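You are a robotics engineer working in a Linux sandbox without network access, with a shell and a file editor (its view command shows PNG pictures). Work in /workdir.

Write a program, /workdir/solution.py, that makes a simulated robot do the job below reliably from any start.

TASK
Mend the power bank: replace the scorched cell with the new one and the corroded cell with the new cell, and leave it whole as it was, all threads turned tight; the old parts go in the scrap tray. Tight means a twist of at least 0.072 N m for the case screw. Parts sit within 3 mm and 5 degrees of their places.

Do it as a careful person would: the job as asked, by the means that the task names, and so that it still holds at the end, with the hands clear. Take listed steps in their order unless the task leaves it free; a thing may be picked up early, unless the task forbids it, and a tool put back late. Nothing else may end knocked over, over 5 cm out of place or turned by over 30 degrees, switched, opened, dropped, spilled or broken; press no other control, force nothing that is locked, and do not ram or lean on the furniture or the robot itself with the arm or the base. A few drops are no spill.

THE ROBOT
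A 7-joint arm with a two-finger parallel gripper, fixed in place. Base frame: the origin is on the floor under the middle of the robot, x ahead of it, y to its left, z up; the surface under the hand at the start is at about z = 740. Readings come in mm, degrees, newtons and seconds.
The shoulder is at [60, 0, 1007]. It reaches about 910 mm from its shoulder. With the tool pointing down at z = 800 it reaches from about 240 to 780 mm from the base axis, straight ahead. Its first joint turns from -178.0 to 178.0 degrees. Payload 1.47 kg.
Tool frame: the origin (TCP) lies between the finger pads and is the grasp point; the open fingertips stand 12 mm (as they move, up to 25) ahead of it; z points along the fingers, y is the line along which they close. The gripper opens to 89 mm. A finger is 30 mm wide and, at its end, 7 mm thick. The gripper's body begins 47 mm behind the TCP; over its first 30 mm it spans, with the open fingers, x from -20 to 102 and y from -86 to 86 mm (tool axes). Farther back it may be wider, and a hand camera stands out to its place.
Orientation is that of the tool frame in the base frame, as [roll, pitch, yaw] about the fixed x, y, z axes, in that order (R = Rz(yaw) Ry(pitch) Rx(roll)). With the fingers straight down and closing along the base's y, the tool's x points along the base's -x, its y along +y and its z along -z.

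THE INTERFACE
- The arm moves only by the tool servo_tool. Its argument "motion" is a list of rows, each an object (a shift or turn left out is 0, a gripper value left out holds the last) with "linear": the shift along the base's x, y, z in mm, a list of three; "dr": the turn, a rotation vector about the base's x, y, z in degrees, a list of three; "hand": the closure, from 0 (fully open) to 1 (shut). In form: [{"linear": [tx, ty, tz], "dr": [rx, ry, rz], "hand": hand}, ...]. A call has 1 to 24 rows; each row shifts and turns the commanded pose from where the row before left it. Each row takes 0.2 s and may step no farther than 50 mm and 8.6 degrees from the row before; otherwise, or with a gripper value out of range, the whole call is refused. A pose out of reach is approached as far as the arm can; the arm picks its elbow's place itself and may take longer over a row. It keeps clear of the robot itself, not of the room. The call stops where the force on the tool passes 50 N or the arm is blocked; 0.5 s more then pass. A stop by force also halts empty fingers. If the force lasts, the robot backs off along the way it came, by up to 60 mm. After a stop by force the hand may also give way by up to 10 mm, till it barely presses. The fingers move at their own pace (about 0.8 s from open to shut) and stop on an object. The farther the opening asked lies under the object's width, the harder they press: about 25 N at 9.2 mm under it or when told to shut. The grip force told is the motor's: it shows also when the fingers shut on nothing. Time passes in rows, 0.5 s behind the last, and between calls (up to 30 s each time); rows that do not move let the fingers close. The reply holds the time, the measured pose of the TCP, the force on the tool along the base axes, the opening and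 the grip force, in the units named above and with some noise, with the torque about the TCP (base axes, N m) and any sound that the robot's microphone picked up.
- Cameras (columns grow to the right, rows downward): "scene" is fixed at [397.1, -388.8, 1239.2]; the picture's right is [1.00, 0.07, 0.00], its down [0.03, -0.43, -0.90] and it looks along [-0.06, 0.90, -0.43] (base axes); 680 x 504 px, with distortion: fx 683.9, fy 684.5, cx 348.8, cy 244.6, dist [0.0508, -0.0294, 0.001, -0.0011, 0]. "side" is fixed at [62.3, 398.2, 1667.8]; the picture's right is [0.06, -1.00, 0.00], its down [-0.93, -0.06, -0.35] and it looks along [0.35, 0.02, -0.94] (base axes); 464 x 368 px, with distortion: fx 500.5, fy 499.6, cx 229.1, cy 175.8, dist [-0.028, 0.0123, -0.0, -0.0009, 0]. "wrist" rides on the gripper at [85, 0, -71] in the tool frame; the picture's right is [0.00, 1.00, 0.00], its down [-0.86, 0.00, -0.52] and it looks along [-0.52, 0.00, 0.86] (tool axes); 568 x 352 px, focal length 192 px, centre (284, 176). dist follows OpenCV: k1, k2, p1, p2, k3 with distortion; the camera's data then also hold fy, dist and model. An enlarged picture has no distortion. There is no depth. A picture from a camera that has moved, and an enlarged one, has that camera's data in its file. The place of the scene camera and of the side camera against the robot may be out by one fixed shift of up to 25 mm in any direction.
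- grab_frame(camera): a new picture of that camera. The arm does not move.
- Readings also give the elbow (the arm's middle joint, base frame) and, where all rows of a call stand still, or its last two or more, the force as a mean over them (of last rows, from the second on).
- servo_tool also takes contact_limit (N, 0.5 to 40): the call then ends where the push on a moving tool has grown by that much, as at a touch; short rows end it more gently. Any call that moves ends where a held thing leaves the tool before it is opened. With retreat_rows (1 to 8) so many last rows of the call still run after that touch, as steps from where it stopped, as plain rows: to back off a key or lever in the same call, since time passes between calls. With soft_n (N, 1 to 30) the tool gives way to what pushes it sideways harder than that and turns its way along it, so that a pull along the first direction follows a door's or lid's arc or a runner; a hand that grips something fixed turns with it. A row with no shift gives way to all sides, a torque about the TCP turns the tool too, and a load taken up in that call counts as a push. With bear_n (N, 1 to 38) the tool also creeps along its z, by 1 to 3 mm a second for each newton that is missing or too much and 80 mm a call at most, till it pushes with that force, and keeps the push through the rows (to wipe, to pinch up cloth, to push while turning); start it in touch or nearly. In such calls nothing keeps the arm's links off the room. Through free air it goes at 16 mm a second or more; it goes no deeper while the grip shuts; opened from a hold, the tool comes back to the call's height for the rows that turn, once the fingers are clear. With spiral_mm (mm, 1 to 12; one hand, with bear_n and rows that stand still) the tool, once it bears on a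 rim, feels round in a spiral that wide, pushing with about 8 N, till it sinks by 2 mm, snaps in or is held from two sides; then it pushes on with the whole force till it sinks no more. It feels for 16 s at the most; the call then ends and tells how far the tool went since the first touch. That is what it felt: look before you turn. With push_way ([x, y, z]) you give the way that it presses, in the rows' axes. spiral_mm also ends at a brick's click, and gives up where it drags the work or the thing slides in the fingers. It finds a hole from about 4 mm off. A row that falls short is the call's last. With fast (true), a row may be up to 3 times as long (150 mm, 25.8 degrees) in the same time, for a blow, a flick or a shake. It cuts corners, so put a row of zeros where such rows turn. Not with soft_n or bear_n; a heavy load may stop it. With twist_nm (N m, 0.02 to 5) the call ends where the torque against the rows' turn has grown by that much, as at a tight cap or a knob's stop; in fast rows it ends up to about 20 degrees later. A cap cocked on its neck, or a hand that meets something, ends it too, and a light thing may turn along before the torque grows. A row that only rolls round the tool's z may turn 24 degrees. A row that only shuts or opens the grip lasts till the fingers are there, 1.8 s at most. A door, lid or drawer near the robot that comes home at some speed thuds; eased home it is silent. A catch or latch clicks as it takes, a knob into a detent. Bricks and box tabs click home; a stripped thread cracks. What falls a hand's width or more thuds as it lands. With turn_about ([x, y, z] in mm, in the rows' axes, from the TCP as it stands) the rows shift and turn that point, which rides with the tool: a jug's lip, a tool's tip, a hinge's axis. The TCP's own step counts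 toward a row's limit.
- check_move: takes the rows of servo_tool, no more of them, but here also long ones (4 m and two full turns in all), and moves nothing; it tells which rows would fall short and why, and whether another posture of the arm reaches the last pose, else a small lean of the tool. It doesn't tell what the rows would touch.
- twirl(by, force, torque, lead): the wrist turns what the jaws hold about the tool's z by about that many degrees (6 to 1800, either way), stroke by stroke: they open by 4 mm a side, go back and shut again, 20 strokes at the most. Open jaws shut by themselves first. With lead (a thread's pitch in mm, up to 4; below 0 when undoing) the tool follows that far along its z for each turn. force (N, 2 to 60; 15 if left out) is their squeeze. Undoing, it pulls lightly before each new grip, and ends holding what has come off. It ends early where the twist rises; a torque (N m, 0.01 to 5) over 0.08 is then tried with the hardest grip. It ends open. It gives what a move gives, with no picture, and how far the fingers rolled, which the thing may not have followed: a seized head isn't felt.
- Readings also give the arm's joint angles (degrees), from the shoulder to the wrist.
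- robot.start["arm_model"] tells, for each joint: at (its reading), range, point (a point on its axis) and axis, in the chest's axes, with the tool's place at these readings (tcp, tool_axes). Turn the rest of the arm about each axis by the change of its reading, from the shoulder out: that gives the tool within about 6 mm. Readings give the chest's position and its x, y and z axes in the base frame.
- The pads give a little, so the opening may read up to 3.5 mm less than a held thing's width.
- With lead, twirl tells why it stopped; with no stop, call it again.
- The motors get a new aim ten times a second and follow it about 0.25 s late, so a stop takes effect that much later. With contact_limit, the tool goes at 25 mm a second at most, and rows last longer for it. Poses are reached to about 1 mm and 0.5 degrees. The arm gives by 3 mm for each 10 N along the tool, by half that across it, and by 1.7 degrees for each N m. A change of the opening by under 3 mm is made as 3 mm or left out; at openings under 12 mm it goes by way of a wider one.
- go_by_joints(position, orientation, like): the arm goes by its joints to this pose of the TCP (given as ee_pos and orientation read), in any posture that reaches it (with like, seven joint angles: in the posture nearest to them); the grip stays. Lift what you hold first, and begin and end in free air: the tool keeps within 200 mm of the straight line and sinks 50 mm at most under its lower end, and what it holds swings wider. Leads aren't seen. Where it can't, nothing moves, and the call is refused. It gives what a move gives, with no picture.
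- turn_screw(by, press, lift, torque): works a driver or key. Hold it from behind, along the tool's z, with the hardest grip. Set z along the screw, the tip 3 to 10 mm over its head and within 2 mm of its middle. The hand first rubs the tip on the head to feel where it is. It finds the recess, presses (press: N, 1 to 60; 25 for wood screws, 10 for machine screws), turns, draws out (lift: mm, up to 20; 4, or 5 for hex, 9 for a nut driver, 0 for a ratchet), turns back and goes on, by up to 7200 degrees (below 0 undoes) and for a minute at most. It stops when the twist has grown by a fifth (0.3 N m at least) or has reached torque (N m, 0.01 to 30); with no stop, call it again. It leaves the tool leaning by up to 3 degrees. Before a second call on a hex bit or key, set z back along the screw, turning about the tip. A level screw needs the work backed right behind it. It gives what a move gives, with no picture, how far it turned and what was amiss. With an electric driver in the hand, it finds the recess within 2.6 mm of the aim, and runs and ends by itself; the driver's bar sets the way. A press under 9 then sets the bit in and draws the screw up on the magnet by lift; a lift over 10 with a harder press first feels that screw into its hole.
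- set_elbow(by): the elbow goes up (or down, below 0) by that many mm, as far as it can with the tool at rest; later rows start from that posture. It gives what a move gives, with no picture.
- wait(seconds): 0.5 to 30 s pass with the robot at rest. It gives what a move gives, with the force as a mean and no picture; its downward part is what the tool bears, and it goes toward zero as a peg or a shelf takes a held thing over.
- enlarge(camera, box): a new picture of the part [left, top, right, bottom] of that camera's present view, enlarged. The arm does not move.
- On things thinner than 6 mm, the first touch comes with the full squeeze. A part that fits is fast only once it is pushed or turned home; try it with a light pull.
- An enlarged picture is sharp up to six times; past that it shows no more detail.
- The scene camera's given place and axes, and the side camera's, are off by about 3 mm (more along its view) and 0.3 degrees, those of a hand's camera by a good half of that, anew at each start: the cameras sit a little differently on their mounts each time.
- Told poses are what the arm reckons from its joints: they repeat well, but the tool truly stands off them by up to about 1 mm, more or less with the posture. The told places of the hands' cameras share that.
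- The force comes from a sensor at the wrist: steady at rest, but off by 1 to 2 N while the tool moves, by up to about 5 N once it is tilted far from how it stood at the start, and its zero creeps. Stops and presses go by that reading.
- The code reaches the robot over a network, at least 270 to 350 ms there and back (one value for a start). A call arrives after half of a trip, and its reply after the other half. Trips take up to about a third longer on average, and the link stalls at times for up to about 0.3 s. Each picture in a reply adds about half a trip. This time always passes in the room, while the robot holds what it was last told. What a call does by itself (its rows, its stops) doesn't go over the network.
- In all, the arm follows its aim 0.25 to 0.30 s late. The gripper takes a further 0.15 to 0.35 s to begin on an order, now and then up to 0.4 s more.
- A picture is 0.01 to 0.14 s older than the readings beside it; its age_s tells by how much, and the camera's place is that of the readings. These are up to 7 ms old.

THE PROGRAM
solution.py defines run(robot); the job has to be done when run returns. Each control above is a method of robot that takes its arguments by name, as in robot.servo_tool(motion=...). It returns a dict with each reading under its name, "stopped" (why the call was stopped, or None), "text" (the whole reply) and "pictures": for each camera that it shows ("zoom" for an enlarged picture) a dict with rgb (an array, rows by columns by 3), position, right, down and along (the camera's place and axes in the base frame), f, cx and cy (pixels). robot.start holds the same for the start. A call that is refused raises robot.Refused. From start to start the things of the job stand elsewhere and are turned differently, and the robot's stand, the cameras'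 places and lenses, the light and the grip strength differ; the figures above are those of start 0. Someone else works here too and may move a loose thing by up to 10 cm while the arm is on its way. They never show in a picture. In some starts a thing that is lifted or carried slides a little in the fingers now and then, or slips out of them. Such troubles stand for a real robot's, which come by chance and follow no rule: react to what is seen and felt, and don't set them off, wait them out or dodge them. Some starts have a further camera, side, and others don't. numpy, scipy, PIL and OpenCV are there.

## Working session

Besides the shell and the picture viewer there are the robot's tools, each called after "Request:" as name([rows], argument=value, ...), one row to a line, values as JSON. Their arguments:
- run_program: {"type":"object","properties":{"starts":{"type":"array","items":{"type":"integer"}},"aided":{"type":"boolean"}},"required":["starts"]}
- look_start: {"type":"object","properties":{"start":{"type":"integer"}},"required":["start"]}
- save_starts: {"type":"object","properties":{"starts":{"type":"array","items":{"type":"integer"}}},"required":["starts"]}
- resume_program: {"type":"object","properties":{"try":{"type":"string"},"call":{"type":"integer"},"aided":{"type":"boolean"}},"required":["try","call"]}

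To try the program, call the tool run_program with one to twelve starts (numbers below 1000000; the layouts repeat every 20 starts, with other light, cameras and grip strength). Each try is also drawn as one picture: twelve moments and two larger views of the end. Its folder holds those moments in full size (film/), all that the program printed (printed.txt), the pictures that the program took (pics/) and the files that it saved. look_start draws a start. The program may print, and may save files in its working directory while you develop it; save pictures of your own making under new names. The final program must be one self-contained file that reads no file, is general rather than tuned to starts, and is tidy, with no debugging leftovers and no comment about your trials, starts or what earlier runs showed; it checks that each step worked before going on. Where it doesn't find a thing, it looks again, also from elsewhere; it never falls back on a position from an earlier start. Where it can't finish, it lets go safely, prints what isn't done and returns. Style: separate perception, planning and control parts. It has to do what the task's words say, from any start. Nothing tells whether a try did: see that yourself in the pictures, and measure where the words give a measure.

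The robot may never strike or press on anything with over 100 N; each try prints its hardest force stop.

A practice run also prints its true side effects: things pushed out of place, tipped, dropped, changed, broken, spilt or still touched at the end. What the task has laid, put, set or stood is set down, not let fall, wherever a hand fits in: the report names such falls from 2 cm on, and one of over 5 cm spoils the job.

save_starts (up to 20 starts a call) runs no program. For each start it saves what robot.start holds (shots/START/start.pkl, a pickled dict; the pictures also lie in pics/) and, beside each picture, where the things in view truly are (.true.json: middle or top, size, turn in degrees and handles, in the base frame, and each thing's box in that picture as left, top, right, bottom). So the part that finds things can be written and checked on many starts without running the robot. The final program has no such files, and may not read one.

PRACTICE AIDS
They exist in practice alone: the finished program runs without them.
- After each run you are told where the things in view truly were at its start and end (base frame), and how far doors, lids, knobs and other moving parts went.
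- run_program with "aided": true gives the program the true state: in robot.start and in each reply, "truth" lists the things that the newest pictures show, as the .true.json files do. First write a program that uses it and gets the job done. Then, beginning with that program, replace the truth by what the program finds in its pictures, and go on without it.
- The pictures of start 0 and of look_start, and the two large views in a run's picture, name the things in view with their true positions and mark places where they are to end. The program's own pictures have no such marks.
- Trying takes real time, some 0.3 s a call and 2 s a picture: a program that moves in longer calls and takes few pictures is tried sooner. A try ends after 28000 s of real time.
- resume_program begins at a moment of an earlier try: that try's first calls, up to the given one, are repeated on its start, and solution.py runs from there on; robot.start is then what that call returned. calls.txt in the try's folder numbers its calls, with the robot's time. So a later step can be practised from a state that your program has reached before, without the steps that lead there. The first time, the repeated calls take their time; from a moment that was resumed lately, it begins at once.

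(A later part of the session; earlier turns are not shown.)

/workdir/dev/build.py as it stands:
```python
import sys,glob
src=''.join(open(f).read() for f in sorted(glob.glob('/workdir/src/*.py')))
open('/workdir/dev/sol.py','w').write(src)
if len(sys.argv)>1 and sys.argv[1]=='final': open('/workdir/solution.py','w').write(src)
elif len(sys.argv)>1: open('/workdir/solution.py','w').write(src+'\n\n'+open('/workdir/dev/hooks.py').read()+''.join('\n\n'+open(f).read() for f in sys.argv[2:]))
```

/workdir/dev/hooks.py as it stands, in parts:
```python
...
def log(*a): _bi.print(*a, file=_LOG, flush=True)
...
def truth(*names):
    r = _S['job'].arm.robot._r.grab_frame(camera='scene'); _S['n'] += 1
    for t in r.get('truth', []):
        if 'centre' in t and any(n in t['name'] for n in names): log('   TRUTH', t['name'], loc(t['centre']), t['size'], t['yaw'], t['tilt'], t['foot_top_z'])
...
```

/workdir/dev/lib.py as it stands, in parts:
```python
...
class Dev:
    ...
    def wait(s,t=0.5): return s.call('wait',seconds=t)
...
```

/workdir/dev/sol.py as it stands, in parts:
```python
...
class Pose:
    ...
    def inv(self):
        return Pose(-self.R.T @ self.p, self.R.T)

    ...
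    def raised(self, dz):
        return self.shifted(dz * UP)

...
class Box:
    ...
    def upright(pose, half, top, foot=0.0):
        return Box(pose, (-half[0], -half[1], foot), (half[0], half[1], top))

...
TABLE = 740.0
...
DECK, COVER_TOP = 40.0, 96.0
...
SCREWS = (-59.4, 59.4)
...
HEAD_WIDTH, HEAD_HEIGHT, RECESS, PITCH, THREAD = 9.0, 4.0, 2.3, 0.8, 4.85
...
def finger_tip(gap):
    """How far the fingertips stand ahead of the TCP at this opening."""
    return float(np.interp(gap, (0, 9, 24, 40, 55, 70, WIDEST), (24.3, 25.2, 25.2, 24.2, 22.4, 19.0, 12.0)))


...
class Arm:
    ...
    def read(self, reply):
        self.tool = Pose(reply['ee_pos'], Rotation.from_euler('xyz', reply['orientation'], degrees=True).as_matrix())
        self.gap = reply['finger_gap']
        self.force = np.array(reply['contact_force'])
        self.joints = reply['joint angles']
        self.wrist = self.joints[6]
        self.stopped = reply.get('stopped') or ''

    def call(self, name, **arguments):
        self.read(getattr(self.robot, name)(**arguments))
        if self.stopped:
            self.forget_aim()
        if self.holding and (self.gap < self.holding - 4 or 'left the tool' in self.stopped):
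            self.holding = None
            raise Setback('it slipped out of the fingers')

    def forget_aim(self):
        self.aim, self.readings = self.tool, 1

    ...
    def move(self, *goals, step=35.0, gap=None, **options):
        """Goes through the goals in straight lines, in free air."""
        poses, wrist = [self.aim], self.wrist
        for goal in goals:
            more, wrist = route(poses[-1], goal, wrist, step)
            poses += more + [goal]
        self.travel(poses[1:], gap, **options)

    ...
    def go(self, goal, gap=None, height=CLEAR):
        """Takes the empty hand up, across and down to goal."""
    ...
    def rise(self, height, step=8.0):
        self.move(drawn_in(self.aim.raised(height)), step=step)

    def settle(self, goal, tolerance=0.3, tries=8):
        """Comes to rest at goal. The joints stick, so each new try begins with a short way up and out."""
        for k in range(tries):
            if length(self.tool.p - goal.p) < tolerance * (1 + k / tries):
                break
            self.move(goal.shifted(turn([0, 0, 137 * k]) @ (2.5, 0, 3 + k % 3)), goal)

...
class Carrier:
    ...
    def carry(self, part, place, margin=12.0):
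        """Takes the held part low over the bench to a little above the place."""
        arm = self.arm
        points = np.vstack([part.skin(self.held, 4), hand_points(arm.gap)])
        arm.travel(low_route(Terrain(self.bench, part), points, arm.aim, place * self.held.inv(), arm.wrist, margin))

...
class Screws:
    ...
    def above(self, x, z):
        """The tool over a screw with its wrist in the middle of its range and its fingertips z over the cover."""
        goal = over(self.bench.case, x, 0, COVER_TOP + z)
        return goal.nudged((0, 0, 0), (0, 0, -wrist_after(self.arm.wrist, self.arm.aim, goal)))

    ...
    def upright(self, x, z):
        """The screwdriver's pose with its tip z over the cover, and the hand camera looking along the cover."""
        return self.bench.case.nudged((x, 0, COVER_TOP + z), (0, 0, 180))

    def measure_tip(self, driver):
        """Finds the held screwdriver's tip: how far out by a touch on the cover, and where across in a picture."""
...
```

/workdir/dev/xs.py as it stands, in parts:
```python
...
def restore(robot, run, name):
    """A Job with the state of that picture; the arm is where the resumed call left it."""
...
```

```bash
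cd /workdir && cat src/c_finders.py; cat dev/hooks.py 2>/dev/null
```

```text
# ======================================================================================================================
# Perception: the bench
# ======================================================================================================================

LEVEL = 0.02  # sigma of what a thing's support does not let change


def fixture_candidates(views):
    """Places that look like the blue fixture in far pictures, the likeliest first."""
    places = [place for view in views for place in search(
        [view], (*SHOULDER[:2], TABLE + 18), 800, 'blue', *slab(FIXTURE_HALF, 40), 6.0, range(0, 180, 15), 2)]
    backed = [(sum(s for s, other in places if length(other.p - pose.p) < 70) + score, pose) for score, pose in places]
    chosen = []
    for score, pose in sorted(backed, key=lambda place: -place[0]):
        if score > 0.2 and all(length(other.p - pose.p) > 100 for other in chosen):
            chosen.append(pose)
    return chosen


def fixture_outline(eye):
    return rectangle((0, 0, FIXTURE_TOP), FIXTURE_HALF, 'blue', 2, 3).facing(eye, False)


def closed_bank(frame):
    return [Box.upright(frame, np.add(COVER_HALF, 1.5), COVER_TOP + 1, FIXTURE_TOP - 5)]


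def find_fixture(view, near):
    """The bank's frame from a picture taken above it, with y away from the robot, or None."""
    (score, pose), = search([view], (*near[:2], TABLE + FIXTURE_TOP), 200, 'blue', *slab(FIXTURE_HALF, 12, (78, 22)))
    if score < 0.4:
        return None
    frame = pose.at_height(TABLE).along(bearing(pose.p - SHOULDER) - 90)
    frame, share = fit_pose([view], frame, fixture_outline, (9, 9, LEVEL, LEVEL, LEVEL, 5), (8, 5, 4),
                            boxes=closed_bank(frame))
    return Pose.level(frame.p, frame.yaw) if share > 0.5 else None


def table_white(view, frame):
    """The colour of the bare table round the fixture."""
    points = frame(rectangle((0, 0, 0), np.add(FIXTURE_HALF, 45), 'any', step=4).points)
    return np.median(view.colours(view.project(points[view.shows(points)]), view.raw), axis=0)


def bare_table(view, frame, radius=380, step=5.0):
    """Points on the table round the frame, and for each the distance to the nearest place that is not bare."""
    points, rgb, seen = view.from_above(frame.p, radius, step)
    light = rgb.mean(-1)
    bare = seen & (light > 0.62) & (np.ptp(rgb, axis=-1) < 0.13 * light)
    return points, step * cv2.distanceTransform(np.pad(bare, 1).astype('uint8'), cv2.DIST_L2, 5)[1:-1, 1:-1]


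def calibrate(views, cameras, frame, height_sigma):
    """Fits the hand camera's mount, the fixture and the case together, to pictures from several sides.

    Returns the mount's error, the fixture's frame, the case's frame and the share of edges met.
    """
    outlines = [fixture_outline(frame.inv()(camera.p)) for camera in cameras]
    top = Cover.outline(None)

    def frames(x):
        fixture = frame.nudged(x[6:9], (0, 0, x[9]))
        return fixture, fixture.nudged((x[10], x[11], 0), (0, 0, x[12]))

    def place(x):
        fixture, case = frames(x)
        placed = []
        for view, camera, outline in zip(views, cameras, outlines):
            camera = camera.nudged(x[:3], x[3:6])
            placed += [(view, camera, fixture, outline, closed_bank(case)), (view, camera, case.raised(DECK), top, ())]
        return placed

    x, share = fit(place, (2, 2, 2, 0.6, 0.3, 0.3, 4, 4, height_sigma, 1, 1, 1, 0.5), (6, 4, 2, 1, 0.6))
    return (x[:6], *frames(x), share)


def standoff_outline(eye):
    return joined(circle((x, 0, STANDOFF_TOP), STANDOFF_RADIUS, 'yellow').facing(eye, False)
                  + circle((x, 0, STANDOFF_TOP), 2.3, 'dark', 16)
                  + flanks((x, 0, POST_TOP + 3), 12, STANDOFF_RADIUS, eye, 'yellow', 1.5) for x in SCREWS)


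def find_case(view, near):
    """The open case's frame by its two brass standoffs, or None."""
    case, share = fit_pose([view], near, standoff_outline, (1, 1, LEVEL, LEVEL, LEVEL, 0.5), (2.5, 1.5, 1, 0.6))
    return Pose.level(case.p, case.yaw) if share > 0.4 else None


def spot_holder(view, frame):
    """Roughly where the block with the new cells is, by the yellow cap of the screwdriver in it, or None."""
    (score, pose), = search([view], frame((0, 0, DRIVER_LENGTH - 7)), 380, 'yellow', *slab((14, 14), 16), 4.0, [0])
    return Pose(pose.p, frame.R).at_height(frame.p[2]) if score > 0.4 else None


def find_holder(view, near):
    """The block's frame from a picture taken above it, turned as nearly as can be like near, or None."""
    def outline(eye):
        return rectangle((0, 0, HOLDER_TOP), HOLDER_HALF, 'dark', 2, 3).facing(eye, False)

    (_, pose), = search([view], near((0, 0, HOLDER_TOP)), 55, 'dark', *slab(HOLDER_HALF, 6, (54, 44)))
    pose, share = fit_pose([view], pose.at_height(near.p[2]), outline, (5, 5, LEVEL, LEVEL, LEVEL, 3), (6, 4, 2, 1))
    return Pose.level(pose.p, pose.yaw).along(near.yaw) if share > 0.7 else None


def find_tray(view, near, radius):
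    """The red tray's frame, at near or within radius of it and turned as nearly as can be like it, or None."""
    def outline(eye):
        return rectangle((0, 0, TRAY_TOP), TRAY_HALF, 'red', 12, 3).facing(eye, False)

    (score, spot), = search([view], near((0, 0, 0.8 * TRAY_TOP)), radius, 'red', *slab(TRAY_HALF, 15), 3.0)
    fits = [fit_pose([view], guess, outline, (8, 8, LEVEL, LEVEL, LEVEL, 6), (10, 7, 4, 2))
            for guess in (near, spot.at_height(near.p[2]))]
    pose, share = max(fits, key=lambda fit: fit[1])
    return Pose.level(pose.p, pose.yaw).along(near.yaw) if score > 0.2 and share > 0.7 else None


def find_cap(view, near, yaw):
    """The middle of the screwdriver's cap from above, turned so that y crosses its flats, near to this yaw."""
    points, rgb, seen = view.from_above(near, 32, 0.25)
    count, labels, stats, _ = cv2.connectedComponentsWithStats(((evidence(rgb, 'yellow') > 0.5) & seen).astype('uint8'))
    if count < 2 or not 700 < stats[1:, cv2.CC_STAT_AREA].max() * 0.25 ** 2 < 1400:
        return None
    cap = points[labels == 1 + stats[1:, cv2.CC_STAT_AREA].argmax()]
    across = min(yaw + np.arange(-45, 45), key=lambda a: np.ptp(cap @ turn([0, 0, a])[:, 1]))
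    local = cap @ turn([0, 0, across])
    return Pose.level(turn([0, 0, across]) @ (local.min(0) + local.max(0)) / 2, across)


def find_tip(view, reach):
    """The held screwdriver's tip in the tool's frame, seen against something light; reach is its z there."""
    axis = np.arange(-16, 16, 0.1)
    points = np.stack(np.meshgrid(axis, axis, [reach]), -1)[:, :, 0]
    light = view.colours(view.project(view.tool(points))).mean(-1)
    dark = (light < 0.55 * np.percentile(light, 80)) & view.shows(view.tool(points.reshape(-1, 3))).reshape(light.shape)
    count, labels, stats, _ = cv2.connectedComponentsWithStats(dark.astype('uint8'))
    blades = [k for k in range(1, count) if stats[k, cv2.CC_STAT_AREA] > 800 and 45 < stats[k, cv2.CC_STAT_HEIGHT] < 95]
    if not blades:
        return None
    blade = min((points[labels == k] for k in blades), key=lambda blade: abs(blade[:, 1].mean()))
    end = blade[:, 0].max()
    return np.array([end - 0.8, blade[blade[:, 0] > end - 5, 1].mean(), reach])


# ======================================================================================================================
# Perception: the loose parts
# ======================================================================================================================

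CELL_COLOURS = {'good': 'navy', 'scorched': 'brown', 'corroded': 'teal'}


class Part:
    """A loose part: its shape, its looks and where it is thought to be.

    Its colour shows at its marks and not at its blanks. rested is where it was last picked up or put down,
    and hunted the pose at which it was last seen from four sides.
    """

    half = height = colour = marks = blanks = None
    reaches = (4.0, 2.5, 1.5, 1.0, 0.7)

    def __init__(self, name, pose):
        self.name, self.pose, self.rested, self.hunted, self.lost = name, pose, pose, None, False

    def boxes(self, pose):
        return [Box.upright(pose, self.half, self.height)]

    def skin(self, pose, step=1e3):
        return np.vstack([box.skin(step) for box in self.boxes(pose)])

    @property
    def middle(self):
        return self.pose((0, 0, self.height / 2))

    def sits_at(self, place):
        return length(self.pose.p - place.p) < 2 and self.pose.stands(3)

    def patches(self, eye):
        return self.marks

    def shown(self, view, pose, boxes, colour):
        """From 0 to 1: how much of a colour a picture shows on it at this pose."""
        points = pose(self.patches(pose.inv()(view.camera.p)))
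        points = points[view.shows(points, boxes)]
        return float(evidence(view.colours(view.project(points)), colour).mean()) if len(points) else 0.0

    def looks_right(self, view, pose, boxes):
        return self.shown(view, pose, boxes, self.colour) > 0.25

    def spots(self, views, near, bench, radius, step):
        """Where it seems to be by its colour, in pictures from several sides: (score, pose), the likeliest first."""
        def borne(pose):
            skin = self.skin(pose, 10)
            return skin[:, 2].min() < TABLE + 12 or min(box.distance(skin).min() for box in boxes) < 8

        boxes = bench.boxes(self)
        alike = [box for other in bench.parts if other is not self and self.colour in (other.colour, 'dull')
                 for box in other.boxes(other.pose)]
        cloud = Cloud(views, near, radius, step, self.colour, boxes + bench.backdrop(), alike)
        spots = cloud.match(self.marks, self.blanks, self.skin(Pose()))
        return sorted(((score - 0.3 * (not borne(pose)), pose) for score, pose in spots), key=lambda spot: -spot[0])

    def attitudes(self, pose):
        """Poses that its colour alone does not tell from this one."""
        middle = self.marks.mean(0)
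        return [Pose.pointing(pose(middle), pose.R[:, 0]).nudged((0, 0, 0), (roll, 0, 0)).nudged(-middle)
                for roll in (0, 12, -12, 25, -25, 40, -40, 60, -60, 90, -90)]


class Cover(Part):
    half, height, colour = COVER_HALF, COVER_HEIGHT, 'black'
    marks = np.array([(s * PORT + x, 0, COVER_HEIGHT) for s in (-1, 1) for x in (-3, 0, 3)])

    def boxes(self, pose):
        heads = [Box.upright(pose.nudged((x, 0, 0)), (HEAD_WIDTH / 2,) * 2, COVER_HEIGHT + HEAD_HEIGHT + THREAD)
                 for x in SCREWS]
        return super().boxes(pose) + heads

    def spots(self, views, near, bench, radius, step):
        """It is as grey as the table, so it is only known standing, by the two ports in its top."""
        def pattern(x, y):
            beyond = np.maximum(np.abs(np.abs(x) - PORT) - PORT_HALF[0], np.abs(y) - PORT_HALF[1])
            return 1.0 * (beyond < -0.5) - ((beyond > 3) & (np.abs(x) < 50) & (np.abs(y) < 12))

        top = (*near[:2], bench.fixture.p[2] + COVER_HEIGHT)
        fits = [fit_pose(views, pose.raised(-COVER_HEIGHT), self.outline, (3, 3, LEVEL, LEVEL, LEVEL, 3), self.reaches)
                for _, pose in search(views, top, radius, 'black', pattern, 52, step / 2, count=6)]
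        return sorted(((share, pose) for pose, share in fits), key=lambda spot: -spot[0])

    @staticmethod
    def outline(eye):
        ports = joined(rectangle((s * PORT, 0, COVER_HEIGHT), PORT_HALF, 'dark', 0.8, 1) for s in (-1, 1))
        return ports + rectangle((0, 0, COVER_HEIGHT), COVER_HALF, 'any', 5, 3)


class Board(Part):
    half, height, colour = BOARD_HALF, BOARD_HEIGHT, 'green'
    marks = np.array(list(product(range(-63, 64, 6), (-9.5, 9.5), [BOARD_THICKNESS])))
    blanks = rectangle((0, 0, BOARD_THICKNESS), np.add(BOARD_HALF, 7), 'any', step=12).points

    @staticmethod
    def outline(eye):
        edge = rectangle((0, 0, BOARD_THICKNESS), BOARD_HALF, 'green', 1.5, 3)
        near = ((edge.outward * (eye - edge.points)).sum(1) > 0)[:, None]
        holes = joined(circle((x, 0, BOARD_THICKNESS), BOARD_HOLE, np.negative(CUES['green']), 16) for x in SCREWS)
        outline = Outline(edge.points - near * BOARD_THICKNESS * UP, *edge.parts()[1:]) + holes.facing(eye)
        for x, half in ((-PORT, (PORT_WIDTH / 2, 4)), (0, (COIL_WIDTH / 2,) * 2), (PORT, (PORT_WIDTH / 2, 4))):
            outline = outline[~Box.upright(Pose((x, 0, 0)), half, BOARD_HEIGHT).hides(eye, outline.points)]
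        return outline


class Rod(Part):
    """A part that is round about its z."""

    def attitudes(self, pose):
        middle = self.marks.mean(0)
        return [Pose.rod(pose(middle), way * pose.R[:, 2]).nudged(shift * UP - middle)
                for way, shift in ((1, 0), (-1, 0), (1, 6), (1, -6))]


class Cell(Rod):
    """A cell, with z towards its plus end. The old ones are dull, and take on the colour of what is round them."""

    half, height = (CELL_RADIUS, CELL_RADIUS), CELL_LENGTH
    marks = rings(4.5, np.linspace(6, CELL_LENGTH - 6, 10))
    blanks = np.vstack([rings(14, (12, 32, 52), 6), rings(3, (-6, CELL_LENGTH + 6))])

    def __init__(self, name, pose):
        super().__init__(name, pose)
        self.colour = 'navy'

    def looks_right(self, view, pose, boxes):
        return self.colour == 'dull' or super().looks_right(view, pose, boxes)

    @staticmethod
    def outline(eye):
        outline = flanks((0, 0, 2), CELL_SHOULDER - 4, CELL_RADIUS, eye, 'any', 1.5)
        for z, way in ((CELL_SHOULDER, 1), (CELL_HEM, -1)):
            rim = circle((0, 0, z), CELL_RADIUS, 'any', 40)
            outline += rim if way * (eye[2] - z) > 0 else rim.facing(eye)
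        return outline

    def patches(self, eye, heights=range(4, 62, 2), step=15):
        ways = [turn([0, 0, angle]) @ unit(eye * [1, 1, 0]) for angle in range(-60, 61, step)]
        return np.array([CELL_RADIUS * way + z * UP for z in heights for way in ways])

    def polarity(self, view, pose, boxes):
        """Above 0 if the print lies as it should: the plus sign and the text's start, not their mirror images."""
        heights = np.concatenate([np.arange(56.5, 60.5, 0.5), np.arange(10.5, 14.5, 0.5)])
        contrast, seen = [], True
        for zs in (heights, CELL_HEM + CELL_SHOULDER - heights):
            points = pose(self.patches(pose.inv()(view.camera.p), zs, 3))
            red = view.colours(view.project(points))[:, 0].reshape(len(zs), -1)
            contrast.append(np.maximum(red - gaussian_filter1d(red, 8, axis=1), 0))
            seen = seen & view.shows(points, boxes).reshape(red.shape)
        return float(np.mean((contrast[0] - contrast[1]) * seen))


class Driver(Rod):
    """The screwdriver, in a frame at its tip with z up its shank and y across two flats of its handle."""

    half, height, colour = (SHANK_RADIUS, SHANK_RADIUS), DRIVER_LENGTH, 'yellow'
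    reaches = (8.0, 6.0, 4.0, 2.5, 1.6)
    marks = rings(7, (COLLAR - 8, COLLAR - 4, CAP + 2, CAP + 5))
    blanks = np.vstack([rings(25, (COLLAR - 6, CAP + 3), 6), rings(4, (SHANK_LENGTH - 12, 70, DRIVER_LENGTH + 10))])

    def boxes(self, pose):
        return [Box.upright(pose, self.half, SHANK_LENGTH),
                Box.upright(pose, (HANDLE_WIDTH / 2,) * 2, DRIVER_LENGTH, SHANK_LENGTH)]

    @staticmethod
    def outline(eye):
        outline = (flanks((0, 0, 4), 24, SHANK_RADIUS, eye, 'any', 1.5)
                   + flanks((0, 0, CAP - 18), 18, HANDLE_WIDTH / 2 + 0.4, eye, 'any', 1.5))
        for z, radius, way in ((COLLAR, COLLAR_RADIUS, UP), (CAP, HANDLE_WIDTH / 2 + 0.4, -UP)):
            seam = circle((0, 0, z), radius, 'any', 48).facing(eye)
            outline += Outline(seam.points, seam.tangents, way, 'yellow')
        return outline

    def looks_right(self, view, pose, boxes):
        return True


class Bench:
    """What is known of the things on the table."""

    def __init__(self, fixture):
        self.fixture = self.case = fixture
        self.holder = self.tray = self.table = None
        self.parts = []

    def add(self, part):
        self.parts.append(part)
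        return part

    def socket(self, x):
        return self.case.nudged((x, 0, SOCKET_FLOOR))

    def boxes(self, without=None):
        boxes = [Box.upright(self.fixture, FIXTURE_HALF, FIXTURE_TOP), Box.upright(self.case, CASE_HALF, DECK),
                 Box.upright(self.holder, HOLDER_HALF, HOLDER_TOP), Box.upright(self.tray, TRAY_HALF, TRAY_FLOOR)]
        for frame, (a, _) in ((self.fixture, FIXTURE_HALF), (self.holder, HOLDER_HALF)):
            boxes.append(Box.upright(frame, (a + LUG[0], LUG[1]), LUG[2]))
        for s, x in zip((-1, 1), SCREWS):
            post, (a, b) = self.case.nudged((x, 0, 0)), TRAY_HALF
            boxes += [Box.upright(post, POST_HALF, POST_TOP), Box.upright(post, (STANDOFF_RADIUS,) * 2, STANDOFF_TOP),
                      Box.upright(self.tray.nudged((s * (a - 2), 0, 0)), (2, b), TRAY_TOP),
                      Box.upright(self.tray.nudged((0, s * (b - 2), 0)), (a, 2), TRAY_TOP)]
        return boxes + [box for part in self.parts if part is not without for box in part.boxes(part.pose)]

    def backdrop(self):
        """Steps that cover the leaflet, which leans back behind the fixture and beside the tray."""
        tray = self.fixture.inv()(self.tray.p)
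        left = tray[0] + 150 if tray[1] > 40 else -450
        return [Box(self.fixture, (left, 110 + 22 * k, 0), (450, 400, 53 * (k + 1))) for k in range(5)]

    def on_table(self, pose):
        return pose.stands() and abs(pose.p[2] - self.fixture.p[2]) < 3

    def in_tray(self, part):
        x, y, z = self.tray.inv()(part.middle)
        return abs(x) < TRAY_HALF[0] - 5 and abs(y) < TRAY_HALF[1] - 5 and z < TRAY_FLOOR + part.height / 2 + 3


def cell_kinds(view, bench):
    """What stands in each socket, seen from the side: 'good', 'scorched', 'corroded' or None."""
    deck, kinds = [Box.upright(bench.case, CASE_HALF, DECK + 4)], []
    for x in SOCKETS:
        shares = {kind: Cell(kind, None).shown(view, bench.socket(x), deck, CELL_COLOURS[kind]) for kind in CELL_COLOURS}
        kind = max(shares, key=shares.get)
        kinds.append(kind if shares[kind] > 0.25 else None)
    return kinds


def find_resting(views, part, near, boxes):
    """The pose of a part that rests about at near, or None."""
    spin = LEVEL if isinstance(part, Cell) and near.tilt < 45 else 3
    pose, share = fit_pose(views, near, part.outline, (4, 4, LEVEL, LEVEL, LEVEL, spin), part.reaches,
                           Pose(near((0, 0, part.height / 2))), boxes)
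    fits = share > (0.82 if len(views) == 1 else 0.74)
    return pose if fits and any(part.looks_right(view, pose, boxes) for view in views) else None


def find_fallen(views, part, near, bench):
    """The pose of a part that lies in any way near a point, from close pictures of several sides, or None."""
    boxes, middle = bench.boxes(part), part.marks.mean(0)
    score, rough = part.spots(views, near, bench, 90, 2.0)[0]
    sigma = (3, 3, 3, 5, 5, LEVEL if isinstance(part, Rod) else 5)
    fits = [fit_pose(views, guess, part.outline, sigma, part.reaches, guess.nudged(middle), boxes)
            for guess in part.attitudes(rough)]
    pose, share = max(fits, key=lambda fit: fit[1])
    if score < 0.4 or share < 0.65:
        return None
    if not isinstance(part, Rod):
        pose = pose.along(part.pose.yaw)
    if isinstance(part, Cell) and sum(part.polarity(view, pose, boxes) for view in views) < 0:
        pose = pose.nudged((0, 0, CELL_HEM + CELL_SHOULDER), (180, 0, 0))
    if bench.on_table(pose):
        flat = Pose.level(pose.p, bench.fixture.yaw if isinstance(part, Rod) else pose.yaw)
        return find_resting(views, part, flat.at_height(bench.fixture.p[2]), boxes) or pose
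    return pose


def find_held(view, part, held, boxes):
    """A held part's pose in the tool's frame, or None. From held it may have slid down and swung between the pads."""
    pads, fits = view.tool.nudged((0, 0, 12)), []
    for drop, swing in product((0, 5, 10, 15, 20), (0, 7, -7, 15, -15)):
        guess = (view.tool * held).swung(swing * pads.R[:, 1], pads.p).raised(-drop)
        pose, share = fit_pose([view], guess, part.outline, (1.5, 0.2, 3, 0.2, 2, 0.2), part.reaches, pads, boxes)
        if share > 0.75 and part.looks_right(view, pose, boxes):
            fits.append((share - 0.001 * drop - 0.002 * abs(swing), view.tool.inv() * pose))
    return max(fits, key=lambda fit: fit[0])[1] if fits else None


import sys as _sys, pickle as _pickle, time as _time, os as _os, traceback as _tb, builtins as _bi
np.set_printoptions(suppress=True, precision=2, linewidth=220)
_LOG = open('log.txt', 'a'); _S = {'n': 0, 'pic': 0, 'job': None, 't': 0}
def log(*a): _bi.print(*a, file=_LOG, flush=True)
def print(*a): log('!!!', *a); _bi.print(f"#{_S['n']}", *a)
def _frame():
    return _S['bench'].fixture if 'bench' in _S else Pose()
def loc(p):
    if isinstance(p, Pose):
        q = _frame().inv() * p; up = q.R[:, 2] * np.sign(q.R[2, 2])
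        return f"{np.round(q.p, 2)} y{q.yaw:.1f} t{np.round(np.degrees(np.arcsin(np.clip(up[:2], -1, 1))), 1)}"
    return np.round(_frame().inv()(p), 2)
def _who(skip=2):
    f = _sys._getframe(skip); names = []
    while f and len(names) < 12:
        if not f.f_code.co_name.startswith(('_', '<')): names.append(f.f_code.co_name)
        f = f.f_back
    names = [n for n in names if n not in ('call', 'follow', 'run', 'fit_pose', 'mend', 'travel', 'move', 'view', 'close', 'wide', 'step', 'persist')]
    return '<'.join(names[:3])
class _Robot:
    def __init__(s, r): s._r = r; s.start = r.start; s.Refused = r.Refused
    def __getattr__(s, name):
        def _call(**k):
            r = getattr(s._r, name)(**k); _S['n'] += 1
            known = {'stopped','text','t','ee_pos','orientation','contact_force','ft_torque','finger_gap','grip_force','joint angles','elbow',"joints allow a turn about the tool's z of",'chest position','chest axes','truth','pictures', 'mean force'}
            if 'ee_pos' in r and name not in ('grab_frame', 'enlarge'):
                tool = Pose(r['ee_pos'], Rotation.from_euler('xyz', r['orientation'], degrees=True).as_matrix()); _S['t'] = r['t']
                log(f"#{_S['n']} {r['t']:.0f}s {_who()}", loc(tool), 'F', np.round(_frame().R.T @ r['contact_force'], 1), 'T', np.round(_frame().R.T @ r['ft_torque'], 3).tolist(), 'g', r['finger_gap'], r['grip_force'], 'q7', round(r['joint angles'][6]), 'q', [round(r['joint angles'][k]) for k in (0, 2, 4)],
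                    ('STOP ' + r['stopped'][:100]) if r['stopped'] else '', {a: b for a, b in r.items() if a not in known and not a.startswith('stopped')} or '')
                if name == 'turn_screw': log('   text:', r['text'].split('ee_pos')[0][:300].replace('\n', ' | '), '...', r['text'][-200:].replace('\n', ' | '))
            elif name == 'check_move': log(f"#{_S['n']} check", r['text'][:200].replace('\n', ' '))
            _S['reply'] = r
            return r
        return _call
def _raw(o):
    if isinstance(o, Pose): return ('Pose', o.p, o.R)
    if isinstance(o, Box): return ('Box', _raw(o.pose), o.low, o.high)
    if isinstance(o, (Part, Bench)): return (type(o).__name__, {k: _raw(v) for k, v in o.__dict__.items() if k != 'table' or _S.get('table')})
    if isinstance(o, list): return [_raw(q) for q in o]
    return o
_view_init = View.__init__
def _vi(self, picture, camera, white=None, boxes=(), tool=None):
    _view_init(self, picture, camera, white, boxes, tool); _S['pic'] += 1; self.name = f"v{_S['pic']:03d}"
    j = _S['job']; c = j and j.carrier; e = j and j.scout and j.scout.eyes
    if 'bench' in _S and _S['bench'].table and not _os.path.exists('table.pkl'): _pickle.dump(_S['bench'].table, open('table.pkl', 'wb'))
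    _pickle.dump(dict(picture=dict(picture), camera=_raw(camera), white=white, boxes=_raw(list(boxes)), tool=_raw(tool), bench=_raw(_S.get('bench')), held=_raw(c and c.held), who=_who(), n=_S['n'],
                      eyes=e and (e.errors, e.mount, e.white), kinds=j and j.kinds), open(self.name + '.pkl', 'wb'))
    log(f"  #{_S['n']} pic", self.name, _who(), 'f', round(self.f))
View.__init__ = _vi
_fit0 = fit
def fit(place, sigma, reaches):
    x, share = _fit0(place, sigma, reaches); ims = {}
    if _who().startswith(('find_held', 'find_fallen')): _S.setdefault('shares', []).append(round(share, 2)); return x, share
    for view, camera, pose, outline, boxes in place(x):
        im = ims.setdefault(view.name, np.clip(view.rgb * 150, 0, 255).astype(np.uint8)[:, :, ::-1].copy())
        P = pose(outline.points)
        for p in view.project(P[view.shows(P, boxes)], camera): cv2.circle(im, tuple(np.round(p * 16).astype(int)), 8, (0, 0, 255), -1, cv2.LINE_AA, 4)
    for n, im in ims.items(): cv2.imwrite(f"{n}_{_who().split('<')[0]}.jpg", im)
    log('  fit', _who(), list(ims), 'x', x, 'share %.2f' % share)
    return x, share
_search0 = search
def search(views, *a, **k):
    r = _search0(views, *a, **k); log('  search', _who(), views[0].name, [(round(s, 2), loc(p)) for s, p in r]); return r
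_job_init, _bench_init = Job.__init__, Bench.__init__
def _ji(self, robot): _S['job'] = self; _job_init(self, robot)
def _bi_(self, f): _S['bench'] = self; _bench_init(self, f)
Job.__init__, Bench.__init__ = _ji, _bi_
def truth(*names):
    r = _S['job'].arm.robot._r.grab_frame(camera='scene'); _S['n'] += 1
    for t in r.get('truth', []):
        if 'centre' in t and any(n in t['name'] for n in names): log('   TRUTH', t['name'], loc(t['centre']), t['size'], t['yaw'], t['tilt'], t['foot_top_z'])
_run0 = run
def run(robot):
    try: _run0(_Robot(robot))
    except Exception: log(_tb.format_exc()); _bi.print(_tb.format_exc()[-600:])
    log('END', _S['t'])
    if 'bench' in _S:
        for p in _S['bench'].parts: log('   part', p.name, np.round(p.middle, 1), loc(p.pose))
def _spy(name):
    f = globals()[name]
    def _g(*a, **k):
        r = f(*a, **k); show = lambda r: loc(r) if isinstance(r, Pose) else ('hold', np.round(r.tool.p, 1), round(r.tool.tilt)) if isinstance(r, Hold) else [show(q) for q in r] if isinstance(r, (list, tuple)) else r
        log('  >', name, show(r)); return r
    globals()[name] = _g
for _n in ('cell_kinds', 'find_cap', 'find_tip', 'choose_hold', 'find_resting', 'find_tray', 'find_case'): _spy(_n)
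def _draw(view, part, pose, tag):
    im = np.clip(view.rgb * 150, 0, 255).astype(np.uint8)[:, :, ::-1].copy()
    if pose:
        P = pose(part.outline(pose.inv()(view.camera.p)).points)
        for p in view.project(P[view.shows(P)]): cv2.circle(im, tuple(np.round(p * 16).astype(int)), 8, (0, 0, 255), -1, cv2.LINE_AA, 4)
    cv2.imwrite(f"{view.name}_{tag}.jpg", im)
_held0, _fallen0 = find_held, find_fallen
def find_held(view, part, held, boxes):
    _S['shares'] = []; r = _held0(view, part, held, boxes); _draw(view, part, r and view.tool * r, 'held')
    log('  > held', r and (loc(view.tool * r), 'moved %.1f' % np.abs(part.skin(r) - part.skin(held)).max()), sorted(_S['shares'])[-3:]); return r
def find_fallen(views, part, near, bench):
    _S['shares'] = []; r = _fallen0(views, part, near, bench)
    for v in views: _draw(v, part, r, 'fallen')
    log('  > fallen', r and (loc(r), np.round(r((0, 0, part.height / 2))).tolist(), np.round(_frame().R.T @ r.R[:, 2], 2).tolist()), _S['shares']); return r
def _spyspots(cls):
    f = cls.spots
    def _g(part, *a):
        r = f(part, *a); log('  > spots', [(round(s, 2), np.round(loc(p((0, 0, part.height / 2)))).tolist()) for s, p in r[:3]]); return r
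    cls.spots = _g
_spyspots(Part); _spyspots(Cover)
def _spym(cls, name):
    f = getattr(cls, name)
    def _g(self, *a, **k):
        r = f(self, *a, **k); log('  >', name, r); return r
    setattr(cls, name, _g)
_spym(Screws, 'height')
```

```bash
cd /workdir && cat > dev/x10.py <<'EOF'
def _run0(robot):
    gap = robot._r.wait(seconds=0.5)['finger_gap']
    if gap > 20:
        job = restore(robot, '043_start99', 66); arm, s, c = job.arm, job.screws, job.carrier
        x = SCREWS[0]
        truth('screw')
        for tq in (0.03, 0.05, 0.072, 0.1, 0.15, 0.2, 0.3, 0.45):
            log('TORQUE', tq)
            arm.call('turn_screw', by=720, press=10, lift=4, torque=tq); arm.forget_aim()
            truth('screw')
            arm.rise(15, 3)
            s.measure_tip(job.driver)
            start = s.upright(x, HEAD_HEIGHT + 7); c.carry(job.driver, start)
            goal = start * c.held.inv(); arm.move(goal, step=5); arm.settle(goal, 0.4)
    else:
        job = restore(robot, '043_start99', 63); arm, s, c = job.arm, job.screws, job.carrier
        truth('screw')
        for x, opts in ((SCREWS[1], dict(force=60, torque=0.15)), (SCREWS[0], dict(force=60, torque=0.079))):
            goal = s.above(x, finger_tip(HEAD_WIDTH))
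            arm.go(goal.raised(16), 16, COVER_TOP + TABLE + 12)
            arm.move(goal.raised(2.4), step=4, contact_limit=4); arm.move(goal.raised(0.4)); arm.settle(goal.raised(0.4))
            for k in range(2):
                r = robot.twirl(by=120, **opts); arm.read(r); arm.forget_aim(); log(r['text'][:600])
                truth('screw')
            arm.rise(16, 5)
EOF
python3 dev/build.py dev dev/xs.py dev/x10.py
```

```text
(no output)
```

Request:
resume_program(try="043_start99", call=453, aided=true)

```text
start 99: the program ran to its end; ended at 1343 s after 88 calls; force stops 0; side effects: pb driver is still touched; picture: runs/044_start99/film.png
truly, at the start (base frame, mm): lower case middle [414.0, 258.0, 789.0], turned -45.0 degrees; circuit board middle [414.0, 258.0, 824.0], turned -45.0 degrees; top cover middle [414.0, 258.0, 808.0], turned -45.0 degrees; cell middle [549.0, 83.0, 776.0], turned -45.0 degrees; cell middle [592.0, 40.0, 776.0], turned -45.0 degrees; case screw middle [372.0, 300.0, 833.0], turned -45.0 degrees; case screw middle [456.0, 216.0, 833.0], turned -45.0 degrees; scrap tray top [249.0, 417.0, 742.0], turned -65.0 degrees; stubby screwdriver middle [613.0, 108.0, 792.0], turned -3.0 degrees
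truly, at the end (base frame, mm): lower case middle [414.0, 258.0, 789.0], turned -45.0 degrees; circuit board middle [414.0, 258.0, 824.0], turned -45.0 degrees; top cover middle [414.0, 258.0, 808.0], turned -45.0 degrees; cell middle [399.0, 273.0, 782.0], turned -135.0 degrees; cell middle [428.0, 243.0, 782.0], turned -136.0 degrees; case screw middle [372.0, 300.0, 833.0], turned 110.0 degrees; case screw middle [456.0, 216.0, 833.0], turned -157.0 degrees; scorched cell middle [238.0, 436.0, 774.0], turned -45.0 degrees; corroded cell middle [257.0, 397.0, 774.0], turned -45.0 degrees; scrap tray top [249.0, 417.0, 742.0], turned -65.0 degrees; stubby screwdriver middle [369.0, 303.0, 895.0], turned 130.0 degrees; scrap tray middle [249.0, 417.0, 755.0], turned -65.0 degrees; leaflet middle [649.0, 459.0, 873.0], turned -64.0 degrees
```

Request:
resume_program(try="043_start99", call=429, aided=true)

```text
start 99: the program ran to its end; ended at 1091 s after 22 calls; force stops 0; side effects: none; picture: runs/045_start99/film.png
truly, at the start (base frame, mm): lower case middle [414.0, 258.0, 789.0], turned -45.0 degrees; circuit board middle [414.0, 258.0, 824.0], turned -45.0 degrees; top cover middle [414.0, 258.0, 808.0], turned -45.0 degrees; cell middle [549.0, 83.0, 776.0], turned -45.0 degrees; cell middle [592.0, 40.0, 776.0], turned -45.0 degrees; case screw middle [372.0, 300.0, 833.0], turned -45.0 degrees; case screw middle [456.0, 216.0, 833.0], turned -45.0 degrees; scrap tray top [249.0, 417.0, 742.0], turned -65.0 degrees; stubby screwdriver middle [613.0, 108.0, 792.0], turned -3.0 degrees
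truly, at the end (base frame, mm): lower case middle [414.0, 259.0, 789.0], turned -45.0 degrees; circuit board middle [414.0, 259.0, 824.0], turned -45.0 degrees; top cover middle [414.0, 258.0, 808.0], turned -45.0 degrees; cell middle [399.0, 274.0, 782.0], turned -135.0 degrees; cell middle [428.0, 244.0, 782.0], turned -135.0 degrees; case screw middle [372.0, 301.0, 833.0], turned 176.0 degrees; case screw middle [456.0, 216.0, 833.0], turned -180.0 degrees; scorched cell middle [238.0, 436.0, 774.0], turned -45.0 degrees; corroded cell middle [257.0, 397.0, 774.0], turned -45.0 degrees; scrap tray top [249.0, 417.0, 742.0], turned -65.0 degrees; scrap tray middle [249.0, 417.0, 755.0], turned -65.0 degrees; leaflet middle [649.0, 459.0, 873.0], turned -64.0 degrees; stubby screwdriver middle [613.0, 108.0, 792.0], turned -3.0 degrees
```

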